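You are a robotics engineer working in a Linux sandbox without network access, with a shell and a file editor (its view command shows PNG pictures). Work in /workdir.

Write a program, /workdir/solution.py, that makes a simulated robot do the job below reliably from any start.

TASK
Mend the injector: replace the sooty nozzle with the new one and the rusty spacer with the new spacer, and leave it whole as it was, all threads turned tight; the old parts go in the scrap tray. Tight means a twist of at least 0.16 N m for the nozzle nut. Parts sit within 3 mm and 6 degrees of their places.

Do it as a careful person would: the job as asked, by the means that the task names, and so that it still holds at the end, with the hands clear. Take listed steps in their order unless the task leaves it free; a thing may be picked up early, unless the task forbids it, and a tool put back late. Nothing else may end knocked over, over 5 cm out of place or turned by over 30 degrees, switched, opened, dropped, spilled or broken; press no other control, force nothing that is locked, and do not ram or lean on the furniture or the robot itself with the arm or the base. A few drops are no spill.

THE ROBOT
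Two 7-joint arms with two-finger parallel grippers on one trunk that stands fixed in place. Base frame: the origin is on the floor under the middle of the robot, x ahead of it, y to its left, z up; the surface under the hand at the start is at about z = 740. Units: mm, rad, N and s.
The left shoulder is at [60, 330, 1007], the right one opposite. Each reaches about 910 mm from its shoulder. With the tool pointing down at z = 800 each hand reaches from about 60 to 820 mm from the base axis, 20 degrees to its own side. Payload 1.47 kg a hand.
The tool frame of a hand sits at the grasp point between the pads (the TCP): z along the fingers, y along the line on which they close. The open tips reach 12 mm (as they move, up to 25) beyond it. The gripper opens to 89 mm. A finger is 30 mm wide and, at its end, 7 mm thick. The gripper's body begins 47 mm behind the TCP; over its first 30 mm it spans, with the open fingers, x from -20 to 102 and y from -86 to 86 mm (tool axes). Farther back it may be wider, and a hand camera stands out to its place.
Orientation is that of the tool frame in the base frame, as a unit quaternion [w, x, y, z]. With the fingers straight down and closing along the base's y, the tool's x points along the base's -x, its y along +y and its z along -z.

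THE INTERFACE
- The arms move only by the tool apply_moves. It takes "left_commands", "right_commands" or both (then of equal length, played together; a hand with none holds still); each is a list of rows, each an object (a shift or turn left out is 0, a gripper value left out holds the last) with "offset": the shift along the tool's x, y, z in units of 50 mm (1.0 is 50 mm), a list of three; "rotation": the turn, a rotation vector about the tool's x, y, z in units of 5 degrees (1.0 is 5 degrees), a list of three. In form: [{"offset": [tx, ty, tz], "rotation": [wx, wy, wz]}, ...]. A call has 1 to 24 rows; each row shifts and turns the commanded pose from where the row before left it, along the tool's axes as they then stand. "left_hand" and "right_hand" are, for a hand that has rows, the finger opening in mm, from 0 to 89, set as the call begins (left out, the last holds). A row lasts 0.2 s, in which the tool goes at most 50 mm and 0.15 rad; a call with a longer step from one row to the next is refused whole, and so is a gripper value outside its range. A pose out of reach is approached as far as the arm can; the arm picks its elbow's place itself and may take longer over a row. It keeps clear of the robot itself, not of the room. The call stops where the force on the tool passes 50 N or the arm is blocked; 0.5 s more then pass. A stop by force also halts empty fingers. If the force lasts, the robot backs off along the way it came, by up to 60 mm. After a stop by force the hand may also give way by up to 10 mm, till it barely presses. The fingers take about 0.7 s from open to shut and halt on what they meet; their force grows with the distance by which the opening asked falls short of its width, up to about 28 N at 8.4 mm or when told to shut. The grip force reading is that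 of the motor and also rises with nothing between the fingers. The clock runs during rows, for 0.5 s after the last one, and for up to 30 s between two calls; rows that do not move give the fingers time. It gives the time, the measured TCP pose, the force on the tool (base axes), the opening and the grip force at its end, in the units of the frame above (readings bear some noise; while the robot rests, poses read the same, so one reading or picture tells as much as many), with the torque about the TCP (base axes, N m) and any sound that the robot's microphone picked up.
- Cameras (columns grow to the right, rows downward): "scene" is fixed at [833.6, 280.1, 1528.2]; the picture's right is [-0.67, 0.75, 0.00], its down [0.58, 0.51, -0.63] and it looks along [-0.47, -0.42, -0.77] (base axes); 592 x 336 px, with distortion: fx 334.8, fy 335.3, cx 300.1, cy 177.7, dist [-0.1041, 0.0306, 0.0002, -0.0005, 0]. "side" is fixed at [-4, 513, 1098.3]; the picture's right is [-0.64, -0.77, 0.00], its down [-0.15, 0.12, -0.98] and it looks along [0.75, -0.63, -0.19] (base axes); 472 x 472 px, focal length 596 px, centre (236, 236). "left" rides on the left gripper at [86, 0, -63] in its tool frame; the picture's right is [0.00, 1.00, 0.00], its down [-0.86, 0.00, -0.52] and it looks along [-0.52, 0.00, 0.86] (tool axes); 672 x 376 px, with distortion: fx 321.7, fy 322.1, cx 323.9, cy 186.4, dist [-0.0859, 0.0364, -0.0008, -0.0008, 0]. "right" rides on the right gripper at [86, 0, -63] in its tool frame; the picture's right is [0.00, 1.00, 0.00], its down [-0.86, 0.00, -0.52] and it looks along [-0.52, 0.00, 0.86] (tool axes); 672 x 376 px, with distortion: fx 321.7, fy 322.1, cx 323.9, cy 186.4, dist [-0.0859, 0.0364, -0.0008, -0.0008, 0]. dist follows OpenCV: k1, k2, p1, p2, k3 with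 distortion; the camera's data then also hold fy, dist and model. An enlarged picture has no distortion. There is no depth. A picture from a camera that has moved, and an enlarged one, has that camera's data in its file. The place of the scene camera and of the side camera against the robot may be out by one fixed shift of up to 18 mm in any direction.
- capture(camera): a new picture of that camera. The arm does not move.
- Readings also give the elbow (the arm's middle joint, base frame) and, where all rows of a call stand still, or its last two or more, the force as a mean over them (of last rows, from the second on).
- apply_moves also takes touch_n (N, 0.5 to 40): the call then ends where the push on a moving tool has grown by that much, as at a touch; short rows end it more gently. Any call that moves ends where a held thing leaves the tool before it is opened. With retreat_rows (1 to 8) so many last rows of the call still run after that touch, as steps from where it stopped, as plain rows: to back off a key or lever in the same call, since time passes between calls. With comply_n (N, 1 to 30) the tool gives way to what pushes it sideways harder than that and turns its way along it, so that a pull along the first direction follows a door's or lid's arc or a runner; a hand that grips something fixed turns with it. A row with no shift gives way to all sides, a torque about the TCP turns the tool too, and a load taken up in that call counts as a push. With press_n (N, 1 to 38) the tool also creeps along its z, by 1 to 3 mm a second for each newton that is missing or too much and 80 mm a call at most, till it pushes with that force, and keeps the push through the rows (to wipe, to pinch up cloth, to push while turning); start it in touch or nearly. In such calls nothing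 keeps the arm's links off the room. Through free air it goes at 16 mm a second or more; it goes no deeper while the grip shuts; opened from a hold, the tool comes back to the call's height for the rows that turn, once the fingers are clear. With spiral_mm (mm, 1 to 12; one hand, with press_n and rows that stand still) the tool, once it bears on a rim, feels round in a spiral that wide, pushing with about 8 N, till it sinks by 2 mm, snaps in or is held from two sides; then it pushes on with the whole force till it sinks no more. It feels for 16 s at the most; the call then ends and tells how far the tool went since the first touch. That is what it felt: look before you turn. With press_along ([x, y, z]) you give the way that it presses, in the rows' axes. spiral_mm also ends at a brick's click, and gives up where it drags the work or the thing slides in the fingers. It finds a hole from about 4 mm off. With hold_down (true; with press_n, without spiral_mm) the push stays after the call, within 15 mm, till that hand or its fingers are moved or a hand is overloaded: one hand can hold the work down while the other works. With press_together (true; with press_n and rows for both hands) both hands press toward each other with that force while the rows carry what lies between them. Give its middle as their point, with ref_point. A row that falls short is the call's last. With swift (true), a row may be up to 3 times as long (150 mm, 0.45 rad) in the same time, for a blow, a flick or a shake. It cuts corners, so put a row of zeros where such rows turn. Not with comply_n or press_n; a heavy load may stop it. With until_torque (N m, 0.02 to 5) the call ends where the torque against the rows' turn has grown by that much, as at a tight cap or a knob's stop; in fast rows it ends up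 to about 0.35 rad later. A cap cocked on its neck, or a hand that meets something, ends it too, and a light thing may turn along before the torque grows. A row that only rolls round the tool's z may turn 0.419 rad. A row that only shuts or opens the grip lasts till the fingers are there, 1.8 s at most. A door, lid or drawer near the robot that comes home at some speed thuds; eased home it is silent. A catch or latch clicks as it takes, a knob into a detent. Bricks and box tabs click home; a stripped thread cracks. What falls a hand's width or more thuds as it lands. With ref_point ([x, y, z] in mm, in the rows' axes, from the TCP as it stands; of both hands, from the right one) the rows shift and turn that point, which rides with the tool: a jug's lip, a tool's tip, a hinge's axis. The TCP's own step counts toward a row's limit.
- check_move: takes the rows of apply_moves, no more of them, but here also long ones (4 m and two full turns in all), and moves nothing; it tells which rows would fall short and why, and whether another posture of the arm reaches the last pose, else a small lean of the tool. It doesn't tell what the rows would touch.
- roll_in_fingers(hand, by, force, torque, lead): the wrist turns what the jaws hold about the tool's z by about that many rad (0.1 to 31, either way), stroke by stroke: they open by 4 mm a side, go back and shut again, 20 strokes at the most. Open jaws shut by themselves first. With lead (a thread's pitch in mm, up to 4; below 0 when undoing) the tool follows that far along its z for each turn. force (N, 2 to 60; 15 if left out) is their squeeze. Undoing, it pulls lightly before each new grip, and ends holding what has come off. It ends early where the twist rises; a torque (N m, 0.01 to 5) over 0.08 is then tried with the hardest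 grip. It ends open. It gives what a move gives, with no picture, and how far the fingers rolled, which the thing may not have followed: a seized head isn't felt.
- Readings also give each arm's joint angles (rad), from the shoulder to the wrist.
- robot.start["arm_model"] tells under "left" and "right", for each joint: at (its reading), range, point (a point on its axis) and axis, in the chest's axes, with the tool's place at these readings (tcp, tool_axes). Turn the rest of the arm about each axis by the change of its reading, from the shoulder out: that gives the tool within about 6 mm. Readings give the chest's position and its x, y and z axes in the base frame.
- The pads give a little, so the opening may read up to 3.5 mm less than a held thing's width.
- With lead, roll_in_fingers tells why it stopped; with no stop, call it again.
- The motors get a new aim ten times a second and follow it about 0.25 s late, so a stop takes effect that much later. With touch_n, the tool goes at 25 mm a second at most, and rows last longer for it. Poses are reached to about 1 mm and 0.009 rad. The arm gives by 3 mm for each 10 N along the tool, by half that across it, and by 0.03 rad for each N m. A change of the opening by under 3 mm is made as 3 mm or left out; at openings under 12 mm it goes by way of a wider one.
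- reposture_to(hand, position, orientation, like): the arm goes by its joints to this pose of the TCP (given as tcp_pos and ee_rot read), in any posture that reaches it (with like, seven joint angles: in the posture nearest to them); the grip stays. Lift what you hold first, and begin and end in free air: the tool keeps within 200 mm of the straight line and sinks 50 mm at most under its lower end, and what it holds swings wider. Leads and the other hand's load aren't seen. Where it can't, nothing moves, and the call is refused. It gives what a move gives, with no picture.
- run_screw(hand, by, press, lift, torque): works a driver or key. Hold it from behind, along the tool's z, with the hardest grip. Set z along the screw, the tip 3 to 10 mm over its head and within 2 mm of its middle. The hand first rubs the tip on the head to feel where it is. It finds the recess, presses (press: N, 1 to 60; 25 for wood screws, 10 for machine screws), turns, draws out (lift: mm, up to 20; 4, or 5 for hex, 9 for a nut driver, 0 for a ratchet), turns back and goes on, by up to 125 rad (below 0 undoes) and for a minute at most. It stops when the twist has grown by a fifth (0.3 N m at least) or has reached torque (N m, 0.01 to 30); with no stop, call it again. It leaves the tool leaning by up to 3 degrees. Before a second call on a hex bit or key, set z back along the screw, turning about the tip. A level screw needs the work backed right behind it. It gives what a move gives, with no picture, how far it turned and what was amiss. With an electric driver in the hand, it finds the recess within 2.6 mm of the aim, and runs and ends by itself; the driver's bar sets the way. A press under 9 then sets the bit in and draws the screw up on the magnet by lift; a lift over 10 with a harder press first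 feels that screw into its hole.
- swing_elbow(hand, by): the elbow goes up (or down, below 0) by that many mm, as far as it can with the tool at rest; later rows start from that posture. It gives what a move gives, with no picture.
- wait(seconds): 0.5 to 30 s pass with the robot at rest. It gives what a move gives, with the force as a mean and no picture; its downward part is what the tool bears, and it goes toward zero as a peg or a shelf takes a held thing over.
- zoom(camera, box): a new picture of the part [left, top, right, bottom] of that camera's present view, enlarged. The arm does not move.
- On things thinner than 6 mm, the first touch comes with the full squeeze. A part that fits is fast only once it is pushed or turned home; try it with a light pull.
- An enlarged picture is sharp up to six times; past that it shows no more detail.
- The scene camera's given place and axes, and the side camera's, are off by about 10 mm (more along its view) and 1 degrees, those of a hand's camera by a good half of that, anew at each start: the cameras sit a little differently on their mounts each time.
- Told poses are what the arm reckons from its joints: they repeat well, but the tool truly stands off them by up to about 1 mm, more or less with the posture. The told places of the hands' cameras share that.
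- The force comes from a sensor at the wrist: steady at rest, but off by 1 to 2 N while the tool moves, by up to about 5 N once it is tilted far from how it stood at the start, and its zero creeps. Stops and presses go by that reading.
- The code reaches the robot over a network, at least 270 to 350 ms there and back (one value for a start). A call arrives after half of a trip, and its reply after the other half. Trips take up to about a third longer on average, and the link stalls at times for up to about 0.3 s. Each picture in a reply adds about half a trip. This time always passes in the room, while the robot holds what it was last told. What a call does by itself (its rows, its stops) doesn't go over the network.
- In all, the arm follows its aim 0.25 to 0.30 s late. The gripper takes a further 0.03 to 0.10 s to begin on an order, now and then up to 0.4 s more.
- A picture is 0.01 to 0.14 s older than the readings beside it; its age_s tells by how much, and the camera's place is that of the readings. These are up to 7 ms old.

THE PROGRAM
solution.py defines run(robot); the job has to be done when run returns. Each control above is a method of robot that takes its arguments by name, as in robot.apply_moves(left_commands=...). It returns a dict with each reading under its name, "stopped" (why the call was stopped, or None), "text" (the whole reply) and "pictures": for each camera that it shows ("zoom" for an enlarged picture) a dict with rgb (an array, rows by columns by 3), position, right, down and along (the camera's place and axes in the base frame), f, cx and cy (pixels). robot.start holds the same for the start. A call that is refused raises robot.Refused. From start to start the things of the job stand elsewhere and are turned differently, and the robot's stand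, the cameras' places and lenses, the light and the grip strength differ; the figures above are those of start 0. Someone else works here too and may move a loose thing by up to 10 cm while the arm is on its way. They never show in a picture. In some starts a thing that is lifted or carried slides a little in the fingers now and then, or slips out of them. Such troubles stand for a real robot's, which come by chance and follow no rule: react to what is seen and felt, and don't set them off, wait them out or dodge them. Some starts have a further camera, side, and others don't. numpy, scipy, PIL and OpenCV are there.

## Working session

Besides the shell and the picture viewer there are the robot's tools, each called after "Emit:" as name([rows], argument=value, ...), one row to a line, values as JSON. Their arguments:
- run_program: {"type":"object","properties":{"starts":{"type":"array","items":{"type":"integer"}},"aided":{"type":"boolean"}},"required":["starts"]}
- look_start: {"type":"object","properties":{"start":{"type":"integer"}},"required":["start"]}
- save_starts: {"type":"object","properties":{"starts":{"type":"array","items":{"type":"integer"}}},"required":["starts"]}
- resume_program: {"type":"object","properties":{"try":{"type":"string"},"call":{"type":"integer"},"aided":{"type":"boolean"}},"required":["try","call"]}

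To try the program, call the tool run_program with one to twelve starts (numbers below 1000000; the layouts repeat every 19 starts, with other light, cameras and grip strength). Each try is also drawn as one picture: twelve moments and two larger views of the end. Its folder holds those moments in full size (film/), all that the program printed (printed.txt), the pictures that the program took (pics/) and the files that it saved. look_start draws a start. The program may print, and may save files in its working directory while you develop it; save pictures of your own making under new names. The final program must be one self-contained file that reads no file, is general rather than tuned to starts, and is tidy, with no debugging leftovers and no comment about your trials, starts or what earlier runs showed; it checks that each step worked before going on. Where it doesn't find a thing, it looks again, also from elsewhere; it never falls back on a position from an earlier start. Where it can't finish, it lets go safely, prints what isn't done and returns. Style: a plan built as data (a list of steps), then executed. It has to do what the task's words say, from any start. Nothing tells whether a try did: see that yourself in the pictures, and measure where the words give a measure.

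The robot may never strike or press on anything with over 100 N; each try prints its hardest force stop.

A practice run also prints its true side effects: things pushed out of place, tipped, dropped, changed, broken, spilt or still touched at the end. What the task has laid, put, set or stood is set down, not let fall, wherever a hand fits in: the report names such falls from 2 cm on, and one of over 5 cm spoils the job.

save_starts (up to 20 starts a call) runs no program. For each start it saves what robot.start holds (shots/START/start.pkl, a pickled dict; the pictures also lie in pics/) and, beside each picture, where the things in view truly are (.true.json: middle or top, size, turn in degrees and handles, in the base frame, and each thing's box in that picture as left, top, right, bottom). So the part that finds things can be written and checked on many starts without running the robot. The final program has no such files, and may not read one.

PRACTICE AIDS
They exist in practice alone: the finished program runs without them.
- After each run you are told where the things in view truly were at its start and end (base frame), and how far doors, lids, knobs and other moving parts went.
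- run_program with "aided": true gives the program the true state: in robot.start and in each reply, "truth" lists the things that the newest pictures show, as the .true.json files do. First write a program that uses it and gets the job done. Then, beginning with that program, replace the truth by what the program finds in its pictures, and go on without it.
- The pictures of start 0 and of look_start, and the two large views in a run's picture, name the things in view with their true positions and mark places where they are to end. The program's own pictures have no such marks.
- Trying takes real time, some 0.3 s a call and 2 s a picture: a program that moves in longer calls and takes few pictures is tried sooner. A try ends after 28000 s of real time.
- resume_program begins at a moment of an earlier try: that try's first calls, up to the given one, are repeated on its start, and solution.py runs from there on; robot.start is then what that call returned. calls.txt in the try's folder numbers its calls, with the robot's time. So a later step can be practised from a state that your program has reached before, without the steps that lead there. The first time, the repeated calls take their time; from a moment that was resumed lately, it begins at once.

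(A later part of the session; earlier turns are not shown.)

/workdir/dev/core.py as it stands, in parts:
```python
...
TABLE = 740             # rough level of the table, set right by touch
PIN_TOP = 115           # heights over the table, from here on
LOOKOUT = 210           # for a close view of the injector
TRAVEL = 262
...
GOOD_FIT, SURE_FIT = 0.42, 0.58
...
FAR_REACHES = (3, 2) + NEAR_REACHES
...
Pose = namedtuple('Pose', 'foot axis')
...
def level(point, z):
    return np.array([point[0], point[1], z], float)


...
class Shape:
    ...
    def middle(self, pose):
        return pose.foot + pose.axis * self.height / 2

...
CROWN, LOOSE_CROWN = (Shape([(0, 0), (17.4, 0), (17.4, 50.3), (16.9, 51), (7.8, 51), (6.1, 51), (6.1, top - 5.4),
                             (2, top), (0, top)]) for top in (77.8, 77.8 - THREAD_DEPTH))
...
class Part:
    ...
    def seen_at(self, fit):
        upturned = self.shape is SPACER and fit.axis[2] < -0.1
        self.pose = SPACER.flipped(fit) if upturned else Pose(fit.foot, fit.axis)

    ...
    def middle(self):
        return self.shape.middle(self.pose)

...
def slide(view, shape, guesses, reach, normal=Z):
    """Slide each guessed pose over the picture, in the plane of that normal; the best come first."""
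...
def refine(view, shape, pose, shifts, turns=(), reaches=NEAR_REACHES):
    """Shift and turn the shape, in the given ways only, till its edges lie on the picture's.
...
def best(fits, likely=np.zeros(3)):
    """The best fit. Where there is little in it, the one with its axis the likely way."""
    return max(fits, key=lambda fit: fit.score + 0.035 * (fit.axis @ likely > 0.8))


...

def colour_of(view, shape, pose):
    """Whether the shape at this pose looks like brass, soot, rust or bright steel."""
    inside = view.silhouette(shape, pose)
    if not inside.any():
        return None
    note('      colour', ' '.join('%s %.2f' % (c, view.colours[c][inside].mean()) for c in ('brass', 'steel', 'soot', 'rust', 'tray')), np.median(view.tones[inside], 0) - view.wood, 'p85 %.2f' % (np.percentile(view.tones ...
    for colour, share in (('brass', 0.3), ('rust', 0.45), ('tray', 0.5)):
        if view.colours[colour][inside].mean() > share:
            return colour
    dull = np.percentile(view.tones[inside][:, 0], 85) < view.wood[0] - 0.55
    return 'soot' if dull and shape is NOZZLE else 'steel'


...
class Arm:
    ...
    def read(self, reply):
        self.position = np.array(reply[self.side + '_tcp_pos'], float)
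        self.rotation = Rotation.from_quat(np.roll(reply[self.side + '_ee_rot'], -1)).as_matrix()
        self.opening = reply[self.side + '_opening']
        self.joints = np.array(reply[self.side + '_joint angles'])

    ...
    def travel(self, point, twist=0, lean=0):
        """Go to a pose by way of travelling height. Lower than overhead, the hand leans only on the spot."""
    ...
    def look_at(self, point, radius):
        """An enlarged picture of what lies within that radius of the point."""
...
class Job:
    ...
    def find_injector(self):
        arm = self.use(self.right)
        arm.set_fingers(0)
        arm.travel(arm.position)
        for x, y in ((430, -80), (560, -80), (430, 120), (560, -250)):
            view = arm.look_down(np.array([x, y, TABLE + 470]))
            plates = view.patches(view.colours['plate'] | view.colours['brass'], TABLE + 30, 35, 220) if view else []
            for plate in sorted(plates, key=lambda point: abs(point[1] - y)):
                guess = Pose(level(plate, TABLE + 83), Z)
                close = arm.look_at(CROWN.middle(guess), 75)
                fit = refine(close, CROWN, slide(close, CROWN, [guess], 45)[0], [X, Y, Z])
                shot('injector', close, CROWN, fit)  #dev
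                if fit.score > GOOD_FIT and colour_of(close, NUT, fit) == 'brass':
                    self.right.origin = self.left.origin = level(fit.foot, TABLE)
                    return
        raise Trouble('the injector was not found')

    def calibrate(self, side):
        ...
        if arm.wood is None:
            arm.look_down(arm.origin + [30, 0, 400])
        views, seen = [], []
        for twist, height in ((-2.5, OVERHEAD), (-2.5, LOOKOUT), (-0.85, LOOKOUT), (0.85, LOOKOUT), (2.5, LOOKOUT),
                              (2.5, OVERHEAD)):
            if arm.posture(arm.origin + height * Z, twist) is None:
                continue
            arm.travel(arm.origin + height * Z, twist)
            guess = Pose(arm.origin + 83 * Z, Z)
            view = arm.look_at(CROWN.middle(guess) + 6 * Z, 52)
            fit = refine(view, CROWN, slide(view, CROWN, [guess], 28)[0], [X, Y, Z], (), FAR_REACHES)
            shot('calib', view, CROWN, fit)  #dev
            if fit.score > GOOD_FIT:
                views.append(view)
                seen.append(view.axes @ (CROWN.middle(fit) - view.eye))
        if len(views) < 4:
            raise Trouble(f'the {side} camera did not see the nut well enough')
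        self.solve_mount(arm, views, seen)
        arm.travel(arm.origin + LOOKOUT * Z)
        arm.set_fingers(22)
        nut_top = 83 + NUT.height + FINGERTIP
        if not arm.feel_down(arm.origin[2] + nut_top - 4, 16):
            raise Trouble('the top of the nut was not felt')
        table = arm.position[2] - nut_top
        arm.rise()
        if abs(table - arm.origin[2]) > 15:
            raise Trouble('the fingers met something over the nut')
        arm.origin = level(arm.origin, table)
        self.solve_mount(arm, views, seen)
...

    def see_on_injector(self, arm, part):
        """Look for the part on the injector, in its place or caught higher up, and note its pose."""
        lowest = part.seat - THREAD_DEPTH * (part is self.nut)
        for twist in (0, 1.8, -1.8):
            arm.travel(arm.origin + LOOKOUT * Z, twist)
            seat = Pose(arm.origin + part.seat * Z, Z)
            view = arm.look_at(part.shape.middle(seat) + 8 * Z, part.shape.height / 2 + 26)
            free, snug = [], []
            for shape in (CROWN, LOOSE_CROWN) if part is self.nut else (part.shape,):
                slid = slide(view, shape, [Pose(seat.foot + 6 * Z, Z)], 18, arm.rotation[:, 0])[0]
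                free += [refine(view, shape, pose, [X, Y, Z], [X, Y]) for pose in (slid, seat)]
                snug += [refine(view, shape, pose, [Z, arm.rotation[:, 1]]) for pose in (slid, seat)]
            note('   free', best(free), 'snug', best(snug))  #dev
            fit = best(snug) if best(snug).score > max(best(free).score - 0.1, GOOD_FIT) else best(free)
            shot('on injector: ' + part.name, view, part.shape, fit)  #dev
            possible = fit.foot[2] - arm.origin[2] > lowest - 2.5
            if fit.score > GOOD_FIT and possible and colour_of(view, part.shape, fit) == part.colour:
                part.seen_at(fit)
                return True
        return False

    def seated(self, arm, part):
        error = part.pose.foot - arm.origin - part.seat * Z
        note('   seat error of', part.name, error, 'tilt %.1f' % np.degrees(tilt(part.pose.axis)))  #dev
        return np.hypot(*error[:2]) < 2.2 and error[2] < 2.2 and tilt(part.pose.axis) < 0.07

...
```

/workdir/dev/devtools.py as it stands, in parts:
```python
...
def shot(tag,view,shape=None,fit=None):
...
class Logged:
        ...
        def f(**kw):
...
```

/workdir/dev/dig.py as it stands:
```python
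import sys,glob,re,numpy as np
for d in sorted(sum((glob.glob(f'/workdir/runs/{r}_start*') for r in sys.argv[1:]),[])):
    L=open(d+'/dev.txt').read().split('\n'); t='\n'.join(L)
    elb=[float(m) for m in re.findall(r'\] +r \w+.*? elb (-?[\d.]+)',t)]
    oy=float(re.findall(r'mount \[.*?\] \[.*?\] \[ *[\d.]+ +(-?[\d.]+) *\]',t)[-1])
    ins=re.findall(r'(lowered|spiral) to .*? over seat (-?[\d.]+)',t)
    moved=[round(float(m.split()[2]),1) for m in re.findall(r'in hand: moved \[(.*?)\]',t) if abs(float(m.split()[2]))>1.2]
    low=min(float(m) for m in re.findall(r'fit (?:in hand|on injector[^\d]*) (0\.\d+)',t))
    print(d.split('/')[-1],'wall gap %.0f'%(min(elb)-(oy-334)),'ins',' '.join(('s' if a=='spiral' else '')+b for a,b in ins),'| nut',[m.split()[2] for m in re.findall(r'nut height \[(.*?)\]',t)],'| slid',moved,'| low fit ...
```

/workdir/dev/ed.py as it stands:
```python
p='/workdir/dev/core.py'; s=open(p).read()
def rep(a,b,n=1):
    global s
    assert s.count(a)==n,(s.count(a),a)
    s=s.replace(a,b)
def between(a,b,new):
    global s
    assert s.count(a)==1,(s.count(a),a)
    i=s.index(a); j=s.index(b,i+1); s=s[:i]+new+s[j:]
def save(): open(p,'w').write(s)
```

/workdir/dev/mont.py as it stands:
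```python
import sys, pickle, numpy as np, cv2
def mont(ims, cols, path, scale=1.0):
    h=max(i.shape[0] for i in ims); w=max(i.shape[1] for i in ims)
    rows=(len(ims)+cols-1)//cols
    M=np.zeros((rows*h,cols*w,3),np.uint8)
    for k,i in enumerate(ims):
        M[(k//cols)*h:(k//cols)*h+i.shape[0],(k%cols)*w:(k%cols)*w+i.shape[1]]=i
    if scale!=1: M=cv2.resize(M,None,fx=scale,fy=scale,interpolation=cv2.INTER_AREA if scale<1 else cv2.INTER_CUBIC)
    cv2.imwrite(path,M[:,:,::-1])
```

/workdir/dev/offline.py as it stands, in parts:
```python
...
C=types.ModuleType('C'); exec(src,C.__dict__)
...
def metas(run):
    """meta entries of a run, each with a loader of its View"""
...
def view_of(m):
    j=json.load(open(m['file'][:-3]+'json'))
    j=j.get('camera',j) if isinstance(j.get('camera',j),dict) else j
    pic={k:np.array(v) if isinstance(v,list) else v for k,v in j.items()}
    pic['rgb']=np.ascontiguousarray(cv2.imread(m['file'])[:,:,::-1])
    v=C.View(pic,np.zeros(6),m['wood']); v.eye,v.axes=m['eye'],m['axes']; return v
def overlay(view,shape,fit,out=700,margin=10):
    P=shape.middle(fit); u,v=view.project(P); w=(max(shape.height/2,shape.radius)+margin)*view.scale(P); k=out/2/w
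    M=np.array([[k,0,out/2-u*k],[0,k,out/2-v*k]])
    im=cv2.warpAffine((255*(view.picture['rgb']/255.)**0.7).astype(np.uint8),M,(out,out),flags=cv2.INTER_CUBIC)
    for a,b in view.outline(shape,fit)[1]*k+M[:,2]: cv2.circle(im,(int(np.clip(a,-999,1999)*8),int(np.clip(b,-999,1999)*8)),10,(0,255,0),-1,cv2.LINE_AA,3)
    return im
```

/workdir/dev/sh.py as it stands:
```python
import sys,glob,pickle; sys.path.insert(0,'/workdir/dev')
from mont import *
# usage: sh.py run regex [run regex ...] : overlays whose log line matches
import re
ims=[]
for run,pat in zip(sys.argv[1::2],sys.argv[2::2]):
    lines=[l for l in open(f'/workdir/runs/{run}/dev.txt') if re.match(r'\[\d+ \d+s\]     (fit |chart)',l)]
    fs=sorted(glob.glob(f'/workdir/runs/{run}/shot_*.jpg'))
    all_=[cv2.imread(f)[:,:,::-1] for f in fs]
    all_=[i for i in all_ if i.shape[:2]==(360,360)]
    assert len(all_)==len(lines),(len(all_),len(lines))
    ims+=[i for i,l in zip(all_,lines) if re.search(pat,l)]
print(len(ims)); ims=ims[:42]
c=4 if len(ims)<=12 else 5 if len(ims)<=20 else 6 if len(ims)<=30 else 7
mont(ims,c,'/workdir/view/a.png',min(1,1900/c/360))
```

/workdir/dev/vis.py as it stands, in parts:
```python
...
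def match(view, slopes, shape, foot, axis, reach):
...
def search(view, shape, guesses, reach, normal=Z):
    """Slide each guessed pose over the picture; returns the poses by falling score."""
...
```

```bash
cd /workdir && python - <<'E'
import sys; sys.path.insert(0,'dev'); from ed import *
rep('''def colour_of(view, shape, pose):''','''def fit_crown(view, point, reach):
    """The nut over this point of the table, seen by a camera whose place is only roughly known."""
    guesses = [Pose(point + 83 * Z + depth * view.axes[2], Z) for depth in np.linspace(-21, 21, 7)]
    return best(refine(view, CROWN, fit, [X, Y, Z], (), FAR_REACHES) for fit in slide(view, CROWN, guesses, reach)[:4])


def colour_of(view, shape, pose):''')
rep('''                guess = Pose(level(plate, TABLE + 83), Z)
                close = arm.look_at(CROWN.middle(guess), 75)
                fit = refine(close, CROWN, slide(close, CROWN, [guess], 45)[0], [X, Y, Z])
''','''                close = arm.look_at(level(plate, TABLE + 122), 75)
                fit = fit_crown(close, level(plate, TABLE), 45)
''')
rep('''            guess = Pose(arm.origin + 83 * Z, Z)
            view = arm.look_at(CROWN.middle(guess) + 6 * Z, 52)
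            fit = refine(view, CROWN, slide(view, CROWN, [guess], 28)[0], [X, Y, Z], (), FAR_REACHES)
''','''            view = arm.look_at(arm.origin + 128 * Z, 56)
            fit = fit_crown(view, arm.origin, 30)
''')
save()
E
cd dev && cat > t_cal.py <<'E'
from offline import *
import time
for run in sys.argv[1:]:
    ms=[m for m in metas(run) if m['tag']=='calib'][:12]
    o=C.level(np.mean([m['fit'][1] for m in ms[:6]],0),740)
    out=[]
    for m in ms:
        v=view_of(m); t=time.time(); f=C.fit_crown(v,o+[5,-5,0],30)
        out.append('%.2f>%.2f(%.0f>%.0f)'%(m['fit'][0],f.score,m['fit'][1][2]-823,f.foot[2]-823))
    print(run,' '.join(out),'%.1fs'%(time.time()-t))
E
python t_cal.py 017_start13 017_start14 016_start11 016_start7
```

```text
017_start13 0.61>0.60(13>15) 0.45>0.62(10>13) 0.34>0.62(-2>13) 0.32>0.64(5>14) 0.31>0.58(1>13) 0.58>0.59(14>14) 0.58>0.58(14>15) 0.47>0.61(10>13) 0.31>0.62(3>14) 0.39>0.64(8>14) 0.37>0.57(7>14) 0.58>0.58(14>14) 0.1s
017_start14 0.71>0.71(-1>-1) 0.72>0.72(-2>-2) 0.66>0.66(-1>-1) 0.74>0.74(-2>-2) 0.68>0.69(-2>-2) 0.72>0.72(-2>-2) 0.59>0.60(3>3) 0.61>0.61(2>2) 0.62>0.62(1>1) 0.56>0.56(2>2) 0.65>0.65(2>2) 0.67>0.67(2>2) 0.1s
016_start11 0.69>0.69(-1>-1) 0.70>0.70(-2>-2) 0.67>0.67(-2>-2) 0.73>0.73(-1>-1) 0.67>0.67(-2>-2) 0.69>0.69(-2>-2) 0.58>0.59(-2>1) 0.53>0.53(-3>-3) 0.59>0.59(-2>-2) 0.59>0.59(-2>-2) 0.63>0.63(-2>-2) 0.68>0.68(-1>-1) 0.1s
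016_start7 0.64>0.64(6>6) 0.56>0.57(5>5) 0.52>0.52(5>5) 0.63>0.64(6>6) 0.59>0.59(4>4) 0.62>0.62(5>5) 0.71>0.71(0>0) 0.74>0.74(0>0) 0.68>0.68(0>0) 0.67>0.67(1>1) 0.75>0.75(1>1) 0.71>0.71(3>3) 0.1s
```

```bash
cd /workdir && ls -d runs/017*; sed -i 's/^    oy=float/    if "mount" not in t: continue\n    oy=float/' dev/dig.py && python dev/dig.py 016 017 | cut -c1-250
```

```text
runs/017_start13
runs/017_start14
runs/017_start15
runs/017_start16
runs/017_start17
runs/017_start18
016_start0 wall gap 1 ins -0.8 -0.4 2.9 s1.9 | nut ['83.62'] | slid [-2.6, 2.6, 1.4, 1.6, 1.6] | low fit 0.49 | seat ['-0.96', '0.04', '1.26'] | rolls 5
016_start10 wall gap -6 ins 0.1 0.1 1.5 | nut ['82.84'] | slid [-4.3, 1.8, 1.2, 1.5, 1.3] | low fit 0.52 | seat ['0.62', '0.04', '-0.37'] | rolls 5
016_start11 wall gap -8 ins -0.4 -0.6 0.5 | nut ['82.87'] | slid [-3.9, 1.9, 2.0, 1.8, 1.8, 1.3] | low fit 0.4 | seat ['-0.11', '0.07', '0.18'] | rolls 5
016_start12 wall gap -7 ins -0.4 2.0 -0.6 | nut ['82.4'] | slid [-3.3, 2.0, 1.5, 1.3, 2.1, 1.9] | low fit 0.44 | seat ['-0.35', '-0.43', '-0.43'] | rolls 5
016_start7 wall gap -5 ins 17.2 s-0.4 -0.2 0.7 | nut ['83.01'] | slid [-3.0, 1.8, 1.4, 1.5, 1.4, 1.2] | low fit 0.36 | seat ['0.26', '-0.41', '-0.17'] | rolls 5
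016_start8 wall gap -8 ins 17.0 s-1.3 -0.7 0.4 | nut ['82.17'] | slid [-4.6, 2.7, 1.9, 2.5, 1.3, 1.7] | low fit 0.39 | seat ['-0.78', '-0.02', '-0.21'] | rolls 4
017_start14 wall gap 35 ins -0.2 -0.4 0.0 | nut ['83.02'] | slid [-3.7, 1.8, 1.5, 1.4, 1.3, 1.9] | low fit 0.49 | seat ['0.66', '-0.06', '0.39'] | rolls 5
017_start15 wall gap 100 ins 16.9 s-1.3 -0.3 0.7 | nut ['83.17'] | slid [-4.3, 2.6, 1.9, 1.6, 1.3, 1.9, 1.4] | low fit 0.61 | seat ['-0.31', '-0.22', '0.24'] | rolls 5
017_start16 wall gap -13 ins -0.2 5.7 s-1.1 0.8 | nut ['83.41'] | slid [-3.1, 5.6, 1.7, 1.3, 1.4, 2.0, 1.2] | low fit 0.42 | seat ['-0.39', '0.32', '-0.28'] | rolls 5
017_start17 wall gap -13 ins -0.5 -1.0 1.0 | nut ['82.54'] | slid [-4.5, 1.8, 1.9, 1.6, 1.7, 1.3] | low fit 0.55 | seat ['-0.37', '-0.53', '0.25'] | rolls 5
017_start18 wall gap -12 ins -0.1 0.3 0.9 | nut ['82.75'] | slid [-3.5, 4.8, 1.3, 1.3, 1.7] | low fit 0.55 | seat ['-0.63', '-0.43', '-0.17'] | rolls 4
```

```bash
cd /workdir && python - <<'E'
import glob,re
for d in sorted(glob.glob('runs/01[67]_start*')):
    t=open(d+'/dev.txt').read()
    if 'mount' not in t: continue
    oy=float(re.findall(r'mount \[.*?\] \[.*?\] \[ *[\d.]+ +(-?[\d.]+) *\]',t)[-1])
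    r=[(float(e)-oy+334,n,c) for n,c,e in re.findall(r'\[(\d+) \d+s\] +r (\w+.*?) F.*? elb (-?[\d.]+)',t)]
    r.sort(); print(d[5:],[(round(a),n,c[:5],c[c.rfind('['):]) for a,n,c in r[:3]])
    print('     low:',[l[:70] for l in t.split('\n') if re.search(r'fit (in hand|on injector[^\d]*) 0\.(3|4[0-4])',l)])
E
```

```text
016_start0 [(1, '3', 'apply', '[342.2, -190.6, 1147.5]'), (23, '178', 'apply', '[474.4, -248.2, 1002.5]'), (35, '307', 'repos', '[440.1, -298.0, 1130.5]')]
     low: []
016_start10 [(-6, '3', 'apply', '[349.0, -177.8, 1113.8]'), (35, '157', 'apply', '[438.1, -248.5, 771.3]'), (35, '158', 'apply', '[438.1, -248.5, 771.3]')]
     low: []
016_start11 [(-8, '3', 'apply', '[364.6, -142.9, 1102.6]'), (36, '177', 'apply', '[437.2, -251.4, 771.6]'), (36, '178', 'apply', '[437.2, -251.4, 771.6]')]
     low: ['[123 190s]     fit on injector: nut 0.40 [375.37 -31.96 850.28] [ 0.02', '[273 670s]     fit on injector: new nozzle 0.44 [374.94 -30.49 874.57]']
016_start12 [(-7, '3', 'apply', '[345.3, -184.7, 1159.8]'), (34, '156', 'apply', '[436.8, -251.1, 770.7]'), (34, '157', 'apply', '[436.8, -251.2, 770.7]')]
     low: ['[143 411s]     fit on injector: sooty nozzle 0.44 [374.14 -29.35 873.6']
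016_start7 [(-5, '3', 'apply', '[316.8, -230.4, 1177.9]'), (36, '10', 'repos', '[440.3, -303.7, 1130.0]'), (36, '52', 'apply', '[440.3, -303.2, 1130.0]')]
     low: ['[109 179s]     fit on injector: nut 0.36 [576.18 -29.56 851.33] [-0.01', '[304 853s]     fit on injector: nut 0.37 [576.8  -30.21 854.94] [-0.02']
016_start8 [(-8, '3', 'apply', '[348.7, -177.5, 1145.6]'), (37, '94', 'repos', '[440.0, -300.2, 1130.0]'), (37, '326', 'repos', '[507.0, -274.3, 1066.9]')]
     low: ['[101 169s]     fit on injector: nut 0.40 [575.6  -31.64 854.67] [-0.03', '[106 178s]     fit on injector: nut 0.39 [573.65 -31.61 848.9 ] [-0.03', '[111 188s]     fit on injector: nut 0.43 [575.01 -30.12 849.86] [0.01 ', '[303 823s]     fit on injector: nut 0.39 [575.18 -31.44 851.77] [-0.01']
017_start14 [(35, '155', 'apply', '[438.8, -250.3, 771.0]'), (35, '156', 'apply', '[438.8, -250.3, 771.0]'), (37, '314', 'repos', '[439.8, -299.8, 1130.3]')]
     low: []
017_start15 [(100, '220', 'apply', '[375.9, -129.1, 1002.3]'), (100, '221', 'apply', '[376.2, -129.1, 1002.6]'), (110, '250', 'apply', '[375.8, -129.1, 1002.6]')]
     low: []
017_start16 [(-13, '3', 'apply', '[318.6, -227.6, 1181.0]'), (76, '164', 'apply', '[487.9, -300.7, 771.5]'), (77, '163', 'apply', '[488.0, -300.7, 771.5]')]
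     low: ['[109 181s]     fit on injector: nut 0.42 [424.14 -81.48 849.31] [-0.01', '[114 190s]     fit on injector: nut 0.42 [423.09 -82.1  849.67] [-0.04']
017_start17 [(-13, '3', 'apply', '[369.8, -129.5, 1127.5]'), (37, '155', 'apply', '[437.8, -250.0, 771.0]'), (37, '156', 'apply', '[437.9, -250.1, 771.1]')]
     low: []
017_start18 [(-12, '3', 'apply', '[362.1, -147.8, 1082.3]'), (23, '185', 'apply', '[473.6, -248.5, 1003.4]'), (34, '191', 'repos', '[440.5, -299.2, 1130.5]')]
     low: []
```

```bash
cd /workdir && python dev/sh.py 016_start8 "on injector: nut" 016_start7 "on injector: nut" 017_start16 "on injector: nut"; grep -E "free Fit" runs/016_start8/dev.txt | cut -c1-260
```

```text
15
[101 169s]    free Fit(score=np.float64(0.39644495278838443), foot=array([576.28, -32.12, 829.18]), axis=array([-0.03,  0.02,  1.  ])) snug Fit(score=np.float64(0.3678748266052591), foot=array([574.47, -30.83, 824.57]), axis=array([0., 0., 1.]))
[106 178s]    free Fit(score=np.float64(0.38753786585196637), foot=array([574.45, -30.75, 823.42]), axis=array([-0.03, -0.03,  1.  ])) snug Fit(score=np.float64(0.3037836959778569), foot=array([574.34, -30.93, 828.92]), axis=array([0., 0., 1.]))
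[111 188s]    free Fit(score=np.float64(0.43322438543331343), foot=array([574.73, -30.84, 824.37]), axis=array([0.01, 0.03, 1.  ])) snug Fit(score=np.float64(0.3798572983948279), foot=array([574.69, -31.09, 824.44]), axis=array([0., 0., 1.]))
[144 395s]    free Fit(score=np.float64(0.5408111601768573), foot=array([574.2 , -30.37, 844.91]), axis=array([0., 0., 1.])) snug Fit(score=np.float64(0.5165130303956675), foot=array([575.02, -29.97, 846.07]), axis=array([0., 0., 1.]))
[173 452s]    free Fit(score=np.float64(0.646791979552255), foot=array([573.99, -30.62, 832.28]), axis=array([0.01, 0.  , 1.  ])) snug Fit(score=np.float64(0.6000138870206443), foot=array([575.07, -30.06, 834.5 ]), axis=array([0., 0., 1.]))
[224 564s]    free Fit(score=np.float64(0.6301305163983784), foot=array([574.41, -30.51, 832.48]), axis=array([ 0.01, -0.01,  1.  ])) snug Fit(score=np.float64(0.6036162874388931), foot=array([575.18, -30.2 , 834.12]), axis=array([0., 0., 1.]))
[253 621s]    free Fit(score=np.float64(0.5937727821869794), foot=array([574.14, -30.46, 845.4 ]), axis=array([ 0., -0.,  1.])) snug Fit(score=np.float64(0.5573105988879469), foot=array([575.12, -30.09, 846.88]), axis=array([0., 0., 1.]))
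[289 694s]    free Fit(score=np.float64(0.7253589771172525), foot=array([574.76, -31.09, 829.12]), axis=array([-0.01, -0.  ,  1.  ])) snug Fit(score=np.float64(0.7103540844991498), foot=array([574.3 , -31.05, 828.79]), axis=array([0., 0., 1.]))
[303 823s]    free Fit(score=np.float64(0.3935774342703652), foot=array([575.31, -31.44, 826.27]), axis=array([-0.01,  0.  ,  1.  ])) snug Fit(score=np.float64(0.39879944031245035), foot=array([574.36, -30.95, 824.29]), axis=array([0., 0., 1.]))
[308 831s]    free Fit(score=np.float64(0.5170193259242537), foot=array([574.21, -31.62, 825.53]), axis=array([-0.04, -0.03,  1.  ])) snug Fit(score=np.float64(0.4469060905458041), foot=array([574.34, -30.93, 822.17]), axis=array([0., 0., 1.]))
```

View /workdir/view/a.png

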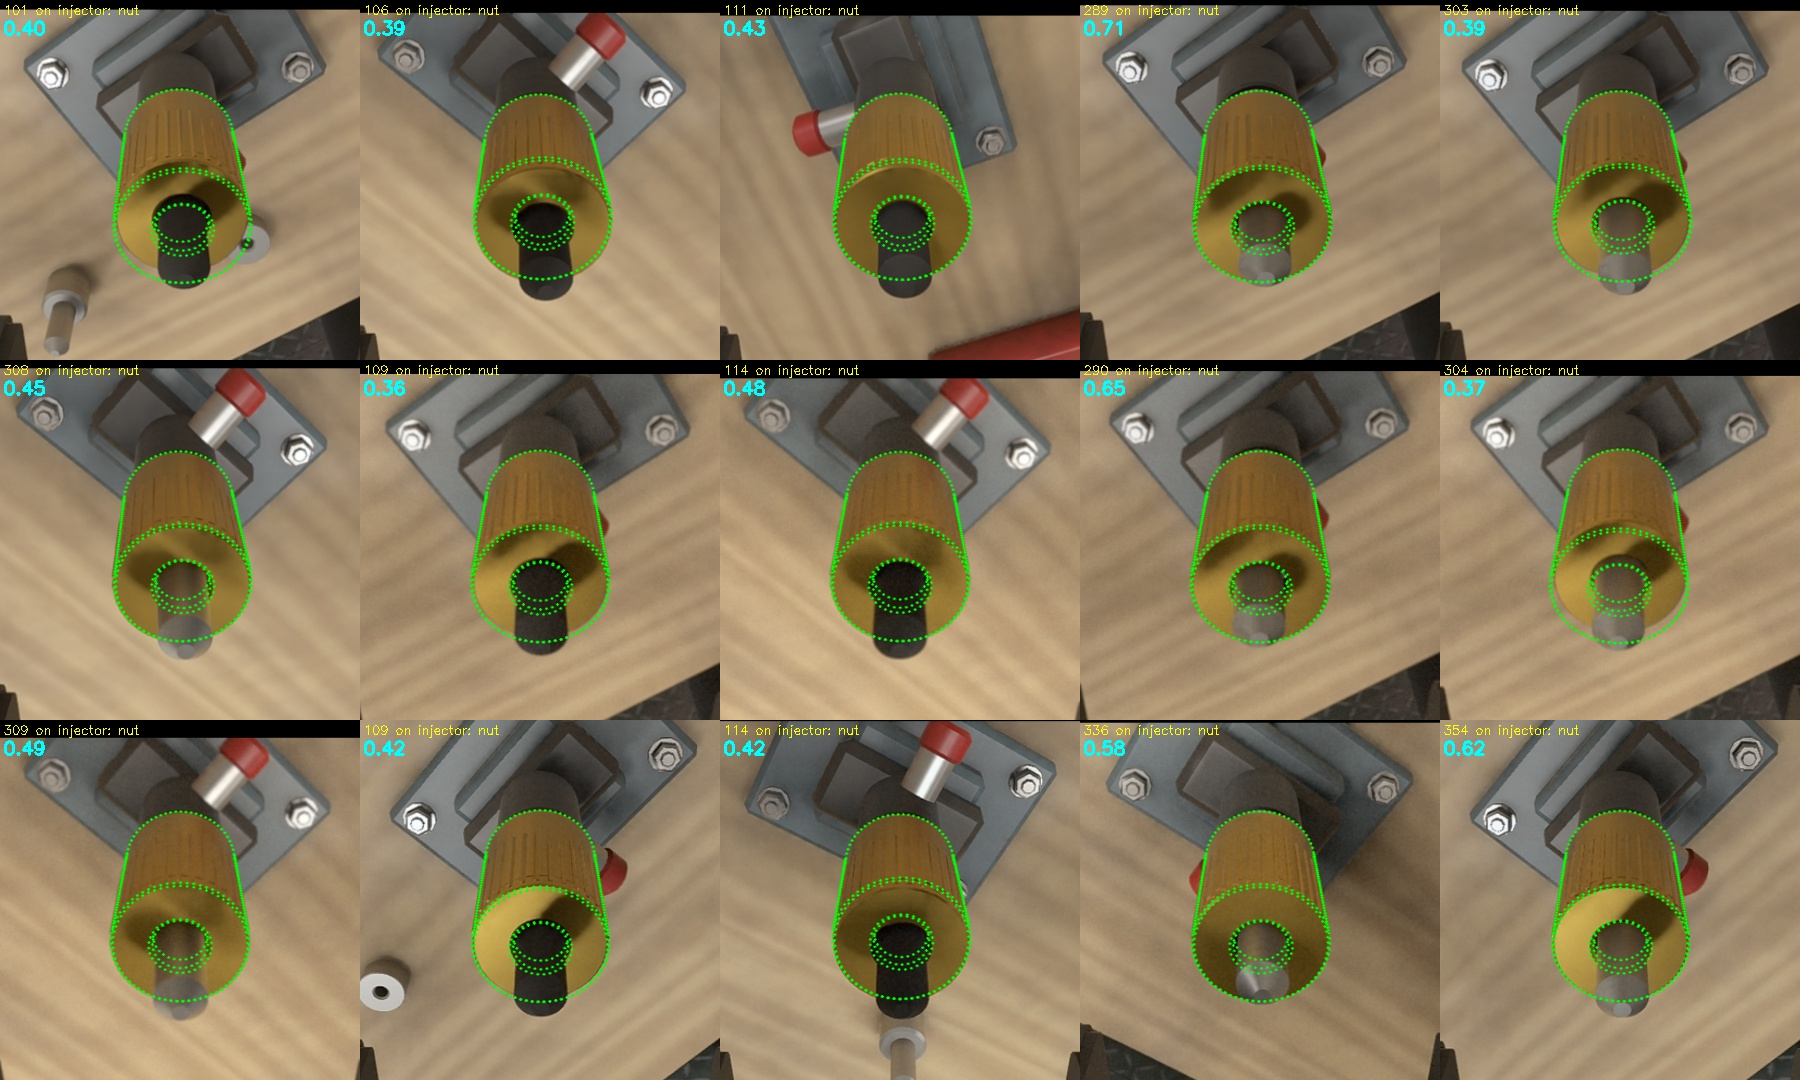

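```bash
cd /workdir && python - <<'E'
import sys; sys.path.insert(0,'dev'); from ed import *
between('''    def see_on_injector(self, arm, part):''','''    def seated(self, arm, part):''','''    def see_on_injector(self, arm, part):
        """Look for the part on the injector, in its place or caught higher up, and note its pose."""
        forms = {CROWN: NUT_FOOT, LOOSE_CROWN: part.seat} if part is self.nut else {part.shape: part.seat}
        for twist in (0, 1.8, -1.8):
            arm.travel(arm.origin + LOOKOUT * Z, twist)
            view = arm.look_at(arm.origin + (part.seat + part.shape.height / 2 + 8) * Z, part.shape.height / 2 + 26)
            fit = fit_stacked(view, forms, arm.origin)
            shot('on injector: ' + part.name, view, part.shape, fit)  #dev
            possible = fit.foot[2] - arm.origin[2] > min(forms.values()) - 2.5
            if fit.score > GOOD_FIT and possible and colour_of(view, part.shape, fit) == part.colour:
                part.seen_at(fit)
                return True
        return False

''')
rep('''def fit_crown(view, point, reach):''','''def fit_stacked(view, forms, origin):
    """The best pose of one of these shapes at, or somewhat over, its height on the injector's axis."""
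    sideways, free, snug = view.axes[0], [], []
    for shape, height in forms.items():
        guesses = [Pose(origin + (height + higher) * Z, Z) for higher in (0, 6, 12, 18, 24)]
        for pose in guesses[:1] + slide(view, shape, guesses, 7, np.cross(sideways, Z))[:2]:
            free.append(refine(view, shape, pose, [X, Y, Z], [X, Y]))
            snug.append(refine(view, shape, pose, [Z, sideways]))
    return best(snug) if best(snug).score > max(best(free).score - 0.1, GOOD_FIT) else best(free)


def fit_crown(view, point, reach):''')
rep('''PIN_TOP = 115           # heights over the table, from here on
''','''NUT_FOOT = 83           # heights over the table, from here on
PIN_TOP = 115
''')
import ed,re
ed.s=re.sub(r'(?<![\d.=] )(?<![\d.])83(?![\d.])','NUT_FOOT',ed.s)
ed.s=ed.s.replace('nut_top = 83','nut_top = NUT_FOOT')
save()
E
grep -n "NUT_FOOT\| 83" dev/core.py
cd dev && cat > t_st.py <<'E'
from offline import *
import re
for run in sys.argv[1:]:
    t=open(f'/workdir/runs/{run}/dev.txt').read()
    mo=re.findall(r'mount \[.*?\] \[.*?\] \[ *([\d.]+) +(-?[\d.]+) *\] ([\d.]+)',t)
    if len(mo)<4: continue
    L,Rr=np.array(mo[1],float),np.array(mo[3],float)
    hands=dict(re.findall(r'\[(\d+) \d+s\] +([lr]) ',t))
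    out=[]
    for m in metas(run):
        if not m['tag'].startswith('on inj'): continue
        o=L if hands.get(str(m['n']-1),'r')=='l' else Rr
        nm=m['tag'][13:]
        forms={C.CROWN:83,C.LOOSE_CROWN:89} if nm=='nut' else {C.SPACER:95} if 'spacer' in nm else {C.NOZZLE:107}
        f=C.fit_stacked(view_of(m),forms,o)
        out.append('%s %.2f>%.2f(%.1f>%.1f)'%(nm[:1]+nm[-6:][:2],m['fit'][0],f.score,m['fit'][1][2]-o[2],f.foot[2]-o[2]))
    print(run,' '.join(out))
E
python t_st.py $(cd ../runs; ls -d 016* 017*)
```

```text
20:NUT_FOOT = 83           # heights over the table, from here on
382:    guesses = [Pose(point + NUT_FOOT * Z + depth * view.axes[2], Z) for depth in np.linspace(-21, 21, 7)]
747:        self.nut = Part('nut', NUT, 'brass', NUT_FOOT + THREAD_DEPTH, guide=107 + NOZZLE.height)
835:        nut_top = NUT_FOOT + NUT.height + FINGERTIP
846:                part.pose = Pose(arm.origin + Z * (NUT_FOOT if part is self.nut else part.seat), Z)
851:            middle = level(unknowns[6:], arm.origin[2] + NUT_FOOT + CROWN.height / 2)
949:        forms = {CROWN: NUT_FOOT, LOOSE_CROWN: part.seat} if part is self.nut else {part.shape: part.seat}
016_start0 nnu 0.63>0.64(83.8>83.8) sno 0.57>0.57(106.9>106.9) rsp 0.68>0.68(94.5>94.5) nsp 0.67>0.67(94.0>94.1) nno 0.65>0.64(107.0>107.1) nnu 0.70>0.70(90.3>90.3) nnu 0.55>0.62(83.6>83.7)
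016_start10 nnu 0.69>0.69(82.6>82.6) sno 0.60>0.60(106.5>106.5) rsp 0.67>0.67(95.0>95.0) nsp 0.64>0.64(95.6>95.6) nno 0.60>0.60(107.0>107.1) nnu 0.64>0.63(88.6>88.6) nnu 0.66>0.67(82.8>82.9)
016_start11 nnu 0.40>0.72(84.9>83.3) nnu 0.46>0.67(82.5>83.1) sno 0.46>0.46(106.6>106.6) rsp 0.53>0.53(95.3>95.3) nsp 0.52>0.52(94.9>94.9) nno 0.44>0.44(107.1>107.1) nnu 0.54>0.55(89.2>89.2) nnu 0.69>0.69(82.9>82.8)
016_start12 nnu 0.73>0.73(83.3>83.3) sno 0.44>0.44(106.6>106.6) rsp 0.53>0.53(95.2>95.3) nsp 0.57>0.57(94.7>94.6) nno 0.48>0.48(106.6>106.6) nnu 0.54>0.54(88.6>88.6) nnu 0.67>0.68(82.4>82.6)
016_start7 nnu 0.36>0.61(85.6>83.0) nnu 0.48>0.64(83.0>83.0) sno 0.60>0.60(106.7>106.7) rsp 0.68>0.68(94.7>94.7) nsp 0.66>0.66(95.3>95.2) nno 0.64>0.64(106.6>106.7) nnu 0.65>0.65(88.8>88.9) nnu 0.37>0.62(89.3>82.9) nnu 0.49>0.64(83.0>83.3)
016_start8 nnu 0.40>0.68(89.2>83.0) nnu 0.39>0.70(83.4>83.0) nnu 0.43>0.70(84.4>83.0) sno 0.52>0.51(106.2>106.2) rsp 0.60>0.60(94.6>94.7) nsp 0.60>0.60(94.2>94.2) nno 0.56>0.56(107.0>107.0) nnu 0.71>0.71(88.8>88.8) nnu 0.39>0.71(86.3>83.1) nnu 0.45>0.71(82.2>82.7)
017_start14 nnu 0.49>0.71(82.4>82.7) sno 0.50>0.50(106.8>106.8) rsp 0.62>0.62(95.2>95.2) nsp 0.58>0.58(95.7>95.7) nno 0.52>0.52(106.9>107.0) nnu 0.60>0.60(89.4>89.4) nnu 0.71>0.71(83.0>83.1)
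017_start15 nnu 0.61>0.69(83.1>83.1) sno 0.61>0.61(107.1>107.1) rsp 0.64>0.64(95.4>95.4) nsp 0.63>0.63(94.7>94.7) nno 0.64>0.64(106.8>106.8) nnu 0.64>0.64(89.2>89.2) nnu 0.63>0.63(83.2>83.2)
017_start16 nnu 0.42>0.71(84.0>83.3) nnu 0.42>0.70(84.4>82.9) sno 0.51>0.51(106.8>106.8) rsp 0.60>0.60(94.5>94.5) nsp 0.58>0.58(94.6>94.6) nno 0.52>0.52(107.3>107.3) nnu 0.58>0.59(88.7>88.7) nnu 0.62>0.70(83.4>83.2)
017_start17 nnu 0.65>0.65(82.8>82.7) sno 0.64>0.64(106.6>106.7) rsp 0.67>0.67(95.0>95.0) nsp 0.66>0.66(94.6>94.6) nno 0.65>0.65(106.5>106.5) nnu 0.68>0.68(89.3>89.2) nnu 0.64>0.64(82.5>82.5)
017_start18 nnu 0.70>0.70(82.8>82.8) sno 0.57>0.57(107.1>107.1) rsp 0.66>0.67(94.8>94.8) nsp 0.66>0.66(94.4>94.4) nno 0.62>0.62(106.6>106.6) nnu 0.73>0.73(88.8>88.8) nnu 0.68>0.70(82.7>82.9)
```

```bash
cd /workdir/dev && cat > t_st2.py <<'E'
from offline import *
import re,collections
res=collections.defaultdict(list); ims=[]
for run in sys.argv[1:]:
    t=open(f'/workdir/runs/{run}/dev.txt').read()
    mo=re.findall(r'mount \[.*?\] \[.*?\] \[ *([\d.]+) +(-?[\d.]+) *\] ([\d.]+)',t)
    if len(mo)<4: continue
    L,Rr=np.array(mo[1],float),np.array(mo[3],float)
    hands=dict(re.findall(r'\[(\d+) \d+s\] +([lr]) ',t))
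    for m in metas(run):
        if not m['tag'].startswith('on inj'): continue
        o=L if hands.get(str(m['n']-1),'r')=='l' else Rr
        nm=m['tag'][13:]; v=view_of(m)
        for k,forms in (('nut',{C.CROWN:83,C.LOOSE_CROWN:89}),('spacer',{C.SPACER:95}),('nozzle',{C.NOZZLE:107})):
            f=C.fit_stacked(v,forms,o); res[nm,k].append(round(float(f.score),2))
            if k=='nozzle' and k in nm and f.score<0.5: ims.append(overlay(v,C.NOZZLE,f,600,2))
for k,v in sorted(res.items()): print(k,min(v),max(v))
cv2.imwrite('/workdir/view/a.png',np.hstack(ims[:3])[:,:,::-1])
E
python t_st2.py $(cd ../runs; ls -d 016* 017*)
```

```text
('new nozzle', 'nozzle') 0.44 0.65
('new nozzle', 'nut') 0.17 0.23
('new nozzle', 'spacer') 0.25 0.31
('new spacer', 'nozzle') 0.12 0.21
('new spacer', 'nut') 0.08 0.13
('new spacer', 'spacer') 0.52 0.67
('nut', 'nozzle') 0.27 0.45
('nut', 'nut') 0.54 0.73
('nut', 'spacer') 0.18 0.31
('rusty spacer', 'nozzle') 0.22 0.25
('rusty spacer', 'nut') 0.07 0.12
('rusty spacer', 'spacer') 0.53 0.68
('sooty nozzle', 'nozzle') 0.44 0.64
('sooty nozzle', 'nut') 0.19 0.22
('sooty nozzle', 'spacer') 0.34 0.4
```

View /workdir/view/a.png

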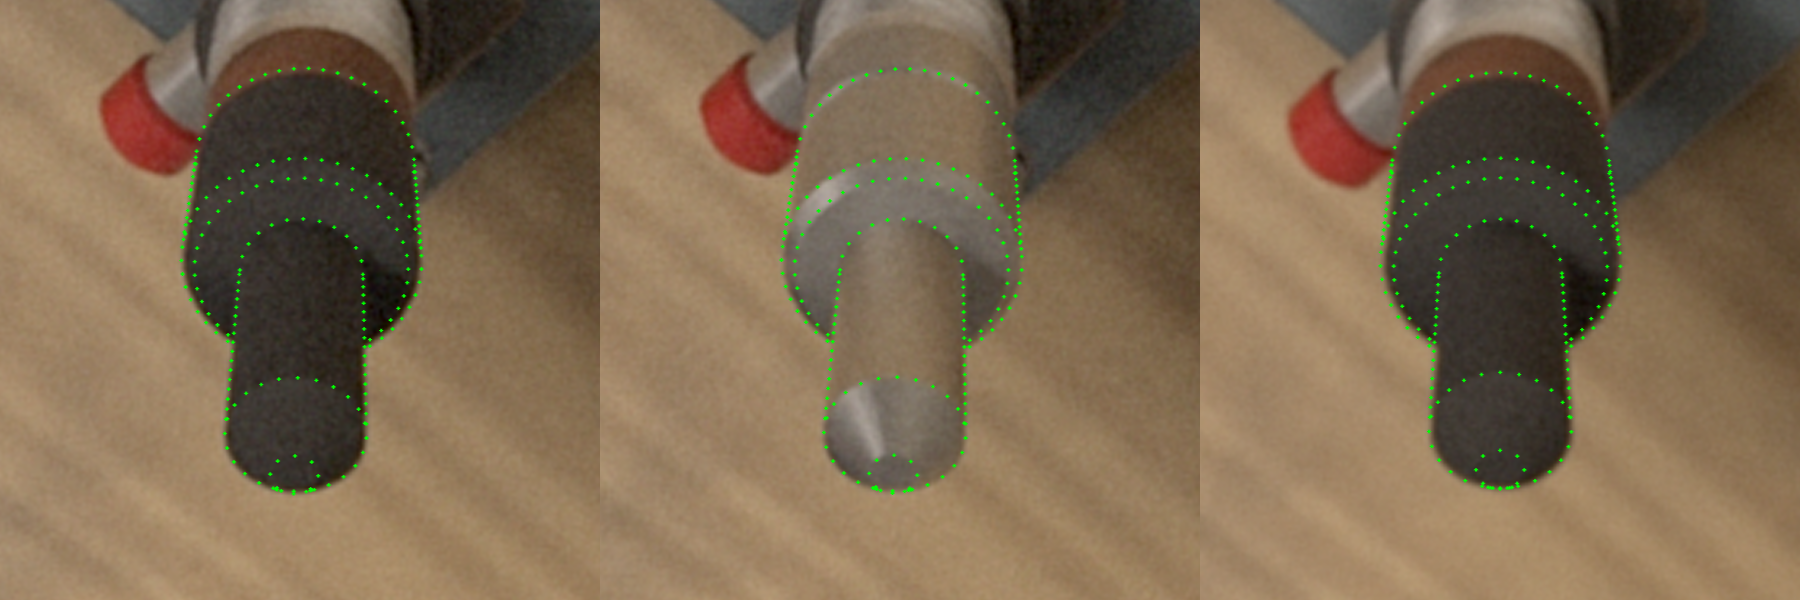

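```bash
cd /workdir && python - <<'E'
import glob,re,collections,numpy as np
res=collections.defaultdict(list)
for d in sorted(glob.glob('runs/01[567]_start*')):
    for l in open(d+'/dev.txt'):
        m=re.match(r'\[(\d+) \d+s\]     fit (.*?) (\d\.\d+) \[(.*?)\] \[(.*?)\] ?(?:TRUE \[(.*?)\] (\S+))?',l)
        if not m: continue
        n,tag,sc,p,ax,tp,tt=m.groups(); p=np.array(p.split(),float)
        if tag=='in hand': res[tag].append((float(sc),d[5:],n)); continue
        if tp is None or tag.startswith('on'): continue
        tp=np.array(tp.split(','),float); ok=np.linalg.norm(p-tp)<5
        res[tag,'true' if ok else 'false'].append((float(sc),d[5:],n))
for k,v in sorted(res.items(),key=str):
    v.sort(reverse='false' in k); print(k,len(v),v[:7])
E
```

```text
in hand 110 [(0.2, '015_start0', '120'), (0.23, '015_start0', '127'), (0.26, '015_start0', '135'), (0.29, '015_start0', '143'), (0.46, '016_start11', '262'), (0.48, '015_start0', '110'), (0.48, '015_start9', '256')]
('new nozzle', 'false') 179 [(0.71, '017_start18', '225'), (0.7, '017_start18', '98'), (0.7, '017_start18', '97'), (0.7, '017_start18', '226'), (0.69, '015_start7', '261'), (0.68, '015_start7', '312'), (0.67, '015_start7', '260')]
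('new nozzle', 'true') 76 [(0.19, '016_start12', '94'), (0.19, '017_start14', '95'), (0.23, '016_start7', '99'), (0.26, '015_start7', '100'), (0.27, '015_start7', '244'), (0.28, '015_start7', '294'), (0.3, '017_start15', '90')]
('new spacer', 'false') 185 [(0.61, '015_start7', '269'), (0.6, '015_start7', '320'), (0.53, '016_start0', '86'), (0.52, '015_start7', '230'), (0.52, '015_start7', '218'), (0.52, '015_start0', '87'), (0.51, '016_start7', '89')]
('new spacer', 'true') 70 [(0.53, '017_start17', '85'), (0.55, '016_start12', '202'), (0.56, '016_start11', '223'), (0.57, '016_start8', '204'), (0.58, '015_start9', '218'), (0.58, '017_start16', '210'), (0.58, '017_start16', '226')]
('nut', 'false') 4 [(0.77, '017_start15', '259'), (0.22, '015_start0', '181'), (0.17, '015_start0', '182'), (0.11, '015_start0', '173')]
('nut', 'true') 67 [(0.47, '015_start0', '313'), (0.49, '015_start0', '422'), (0.54, '016_start12', '260'), (0.57, '015_start0', '378'), (0.59, '016_start11', '283'), (0.59, '016_start12', '255'), (0.59, '016_start7', '269')]
('rusty spacer', 'true') 29 [(0.58, '016_start12', '314'), (0.59, '016_start11', '214'), (0.61, '016_start11', '337'), (0.62, '016_start12', '193'), (0.65, '015_start9', '209'), (0.65, '017_start14', '192'), (0.65, '017_start14', '313')]
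('sooty nozzle', 'true') 29 [(0.45, '016_start12', '164'), (0.46, '016_start11', '185'), (0.46, '016_start12', '309'), (0.48, '016_start11', '332'), (0.54, '017_start14', '163'), (0.55, '015_start9', '181'), (0.55, '015_start9', '328')]
```

```bash
cd /workdir && python - <<'E'
import glob,re,collections,numpy as np
for d in sorted(glob.glob('runs/01[67]_start*')):
    out=[]
    for l in open(d+'/dev.txt'):
        m=re.match(r'\[(\d+) \d+s\]     fit (new nozzle|in hand) (\d\.\d+) \[(.*?)\] \[(.*?)\] ?(?:TRUE \[(.*?)\] (\S+))?',l)
        if not m: continue
        n,tag,sc,p,ax,tp,tt=m.groups(); p=np.array(p.split(),float)
        if tag=='in hand': out.append('h'+sc); continue
        tp=np.array(tp.split(','),float); e=np.linalg.norm((p-tp)[:2])
        out.append('%s:%s%s'%(n,sc,'' if e<5 else '(x)'))
    print(d[5:],' '.join(out))
E
python dev/sh.py 016_start12 "^\[(94|164|309) .*nozzle" 017_start14 "^\[95 .*nozzle" 016_start7 "^\[99 .*nozzle" 016_start11 "^\[(262|185) " 017_start15 "^\[90 .*nozzle"
```

```text
016_start0 85:0.25(x) 86:0.77 87:0.26(x) h0.49 187:0.31(x) 192:0.16(x) h0.74 h0.76 216:0.73 221:0.70 h0.49 h0.54 h0.61 h0.61
016_start10 94:0.78 95:0.25(x) 96:0.22(x) h0.57 199:0.26(x) 204:0.19(x) h0.73 h0.74 229:0.70 234:0.66 h0.52 h0.55 h0.68 h0.67
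016_start11 93:0.14(x) 94:0.56(x) 95:0.31(x) 99:0.20(x) 100:0.21(x) 101:0.20(x) 102:0.57 103:0.36(x) 104:0.24(x) 105:0.23(x) 106:0.29(x) 110:0.45(x) 111:0.31(x) 112:0.22(x) 113:0.68 114:0.68 115:0.22(x) h0.61 218:0.25(x) 223:0.13(x) h0.59 h0.60 248:0.59 253:0.52 h0.46 h0.49 h0.56 h0.53
016_start12 93:0.68 94:0.19 95:0.18(x) h0.69 197:0.25(x) 202:0.13(x) h0.62 h0.58 226:0.56 231:0.54 h0.48 h0.48 h0.60 h0.57
016_start7 88:0.32(x) 89:0.45 93:0.22(x) 94:0.22(x) 95:0.22(x) 96:0.25(x) 97:0.25(x) 98:0.78 99:0.23 h0.58 201:0.27(x) 206:0.16(x) h0.75 h0.74 230:0.67 235:0.74 h0.51 h0.53 h0.51 h0.54
016_start8 86:0.77 87:0.31 88:0.23(x) h0.70 199:0.25(x) 204:0.18(x) h0.69 h0.69 229:0.66 234:0.61 h0.59 h0.60 h0.69 h0.68
017_start13 
017_start14 86:0.21(x) 87:0.36 91:0.21(x) 92:0.23(x) 93:0.23(x) 94:0.67 95:0.19 96:0.24(x) 97:0.21(x) h0.59 196:0.23(x) 201:0.18(x) h0.68 h0.65 225:0.63 230:0.68 h0.51 h0.52 h0.58 h0.61
017_start15 90:0.30 91:0.77 92:0.22(x) 93:0.27(x) h0.62 198:0.24(x) 203:0.21(x) h0.75 h0.75 230:0.82 235:0.69 h0.62 h0.64 h0.66 h0.65
017_start16 95:0.76 96:0.74 97:0.23(x) h0.60 205:0.26(x) 210:0.16(x) 221:0.24(x) 226:0.18(x) 238:0.26(x) 243:0.75 244:0.75 245:0.20(x) 251:0.25(x) 256:0.21(x) h0.63 h0.64 280:0.70 285:0.59 h0.53 h0.57 h0.61 h0.63
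017_start17 85:0.21(x) 86:0.84 87:0.30 91:0.22(x) 92:0.20(x) 93:0.27(x) 94:0.24(x) 95:0.26(x) 96:0.23(x) h0.59 197:0.24(x) 202:0.18(x) h0.74 h0.75 227:0.65 232:0.70 h0.55 h0.57 h0.72 h0.73
017_start18 88:0.77 92:0.22(x) 93:0.22(x) 94:0.26(x) 95:0.23(x) 96:0.23(x) 97:0.70(x) 98:0.70(x) h0.62 195:0.25(x) 200:0.12(x) 206:0.15(x) 212:0.27(x) 213:0.75 217:0.22(x) 218:0.18(x) 219:0.56(x) 220:0.27(x) 221:0.29(x) 222:0.26(x) 223:0.22(x) 224:0.25(x) 225:0.71(x) 226:0.70(x) 233:0.26(x) 238:0.22(x) h0.68 h0.68 267:0.69 272:0.59 h0.55 h0.58 h0.62 h0.61
8
```

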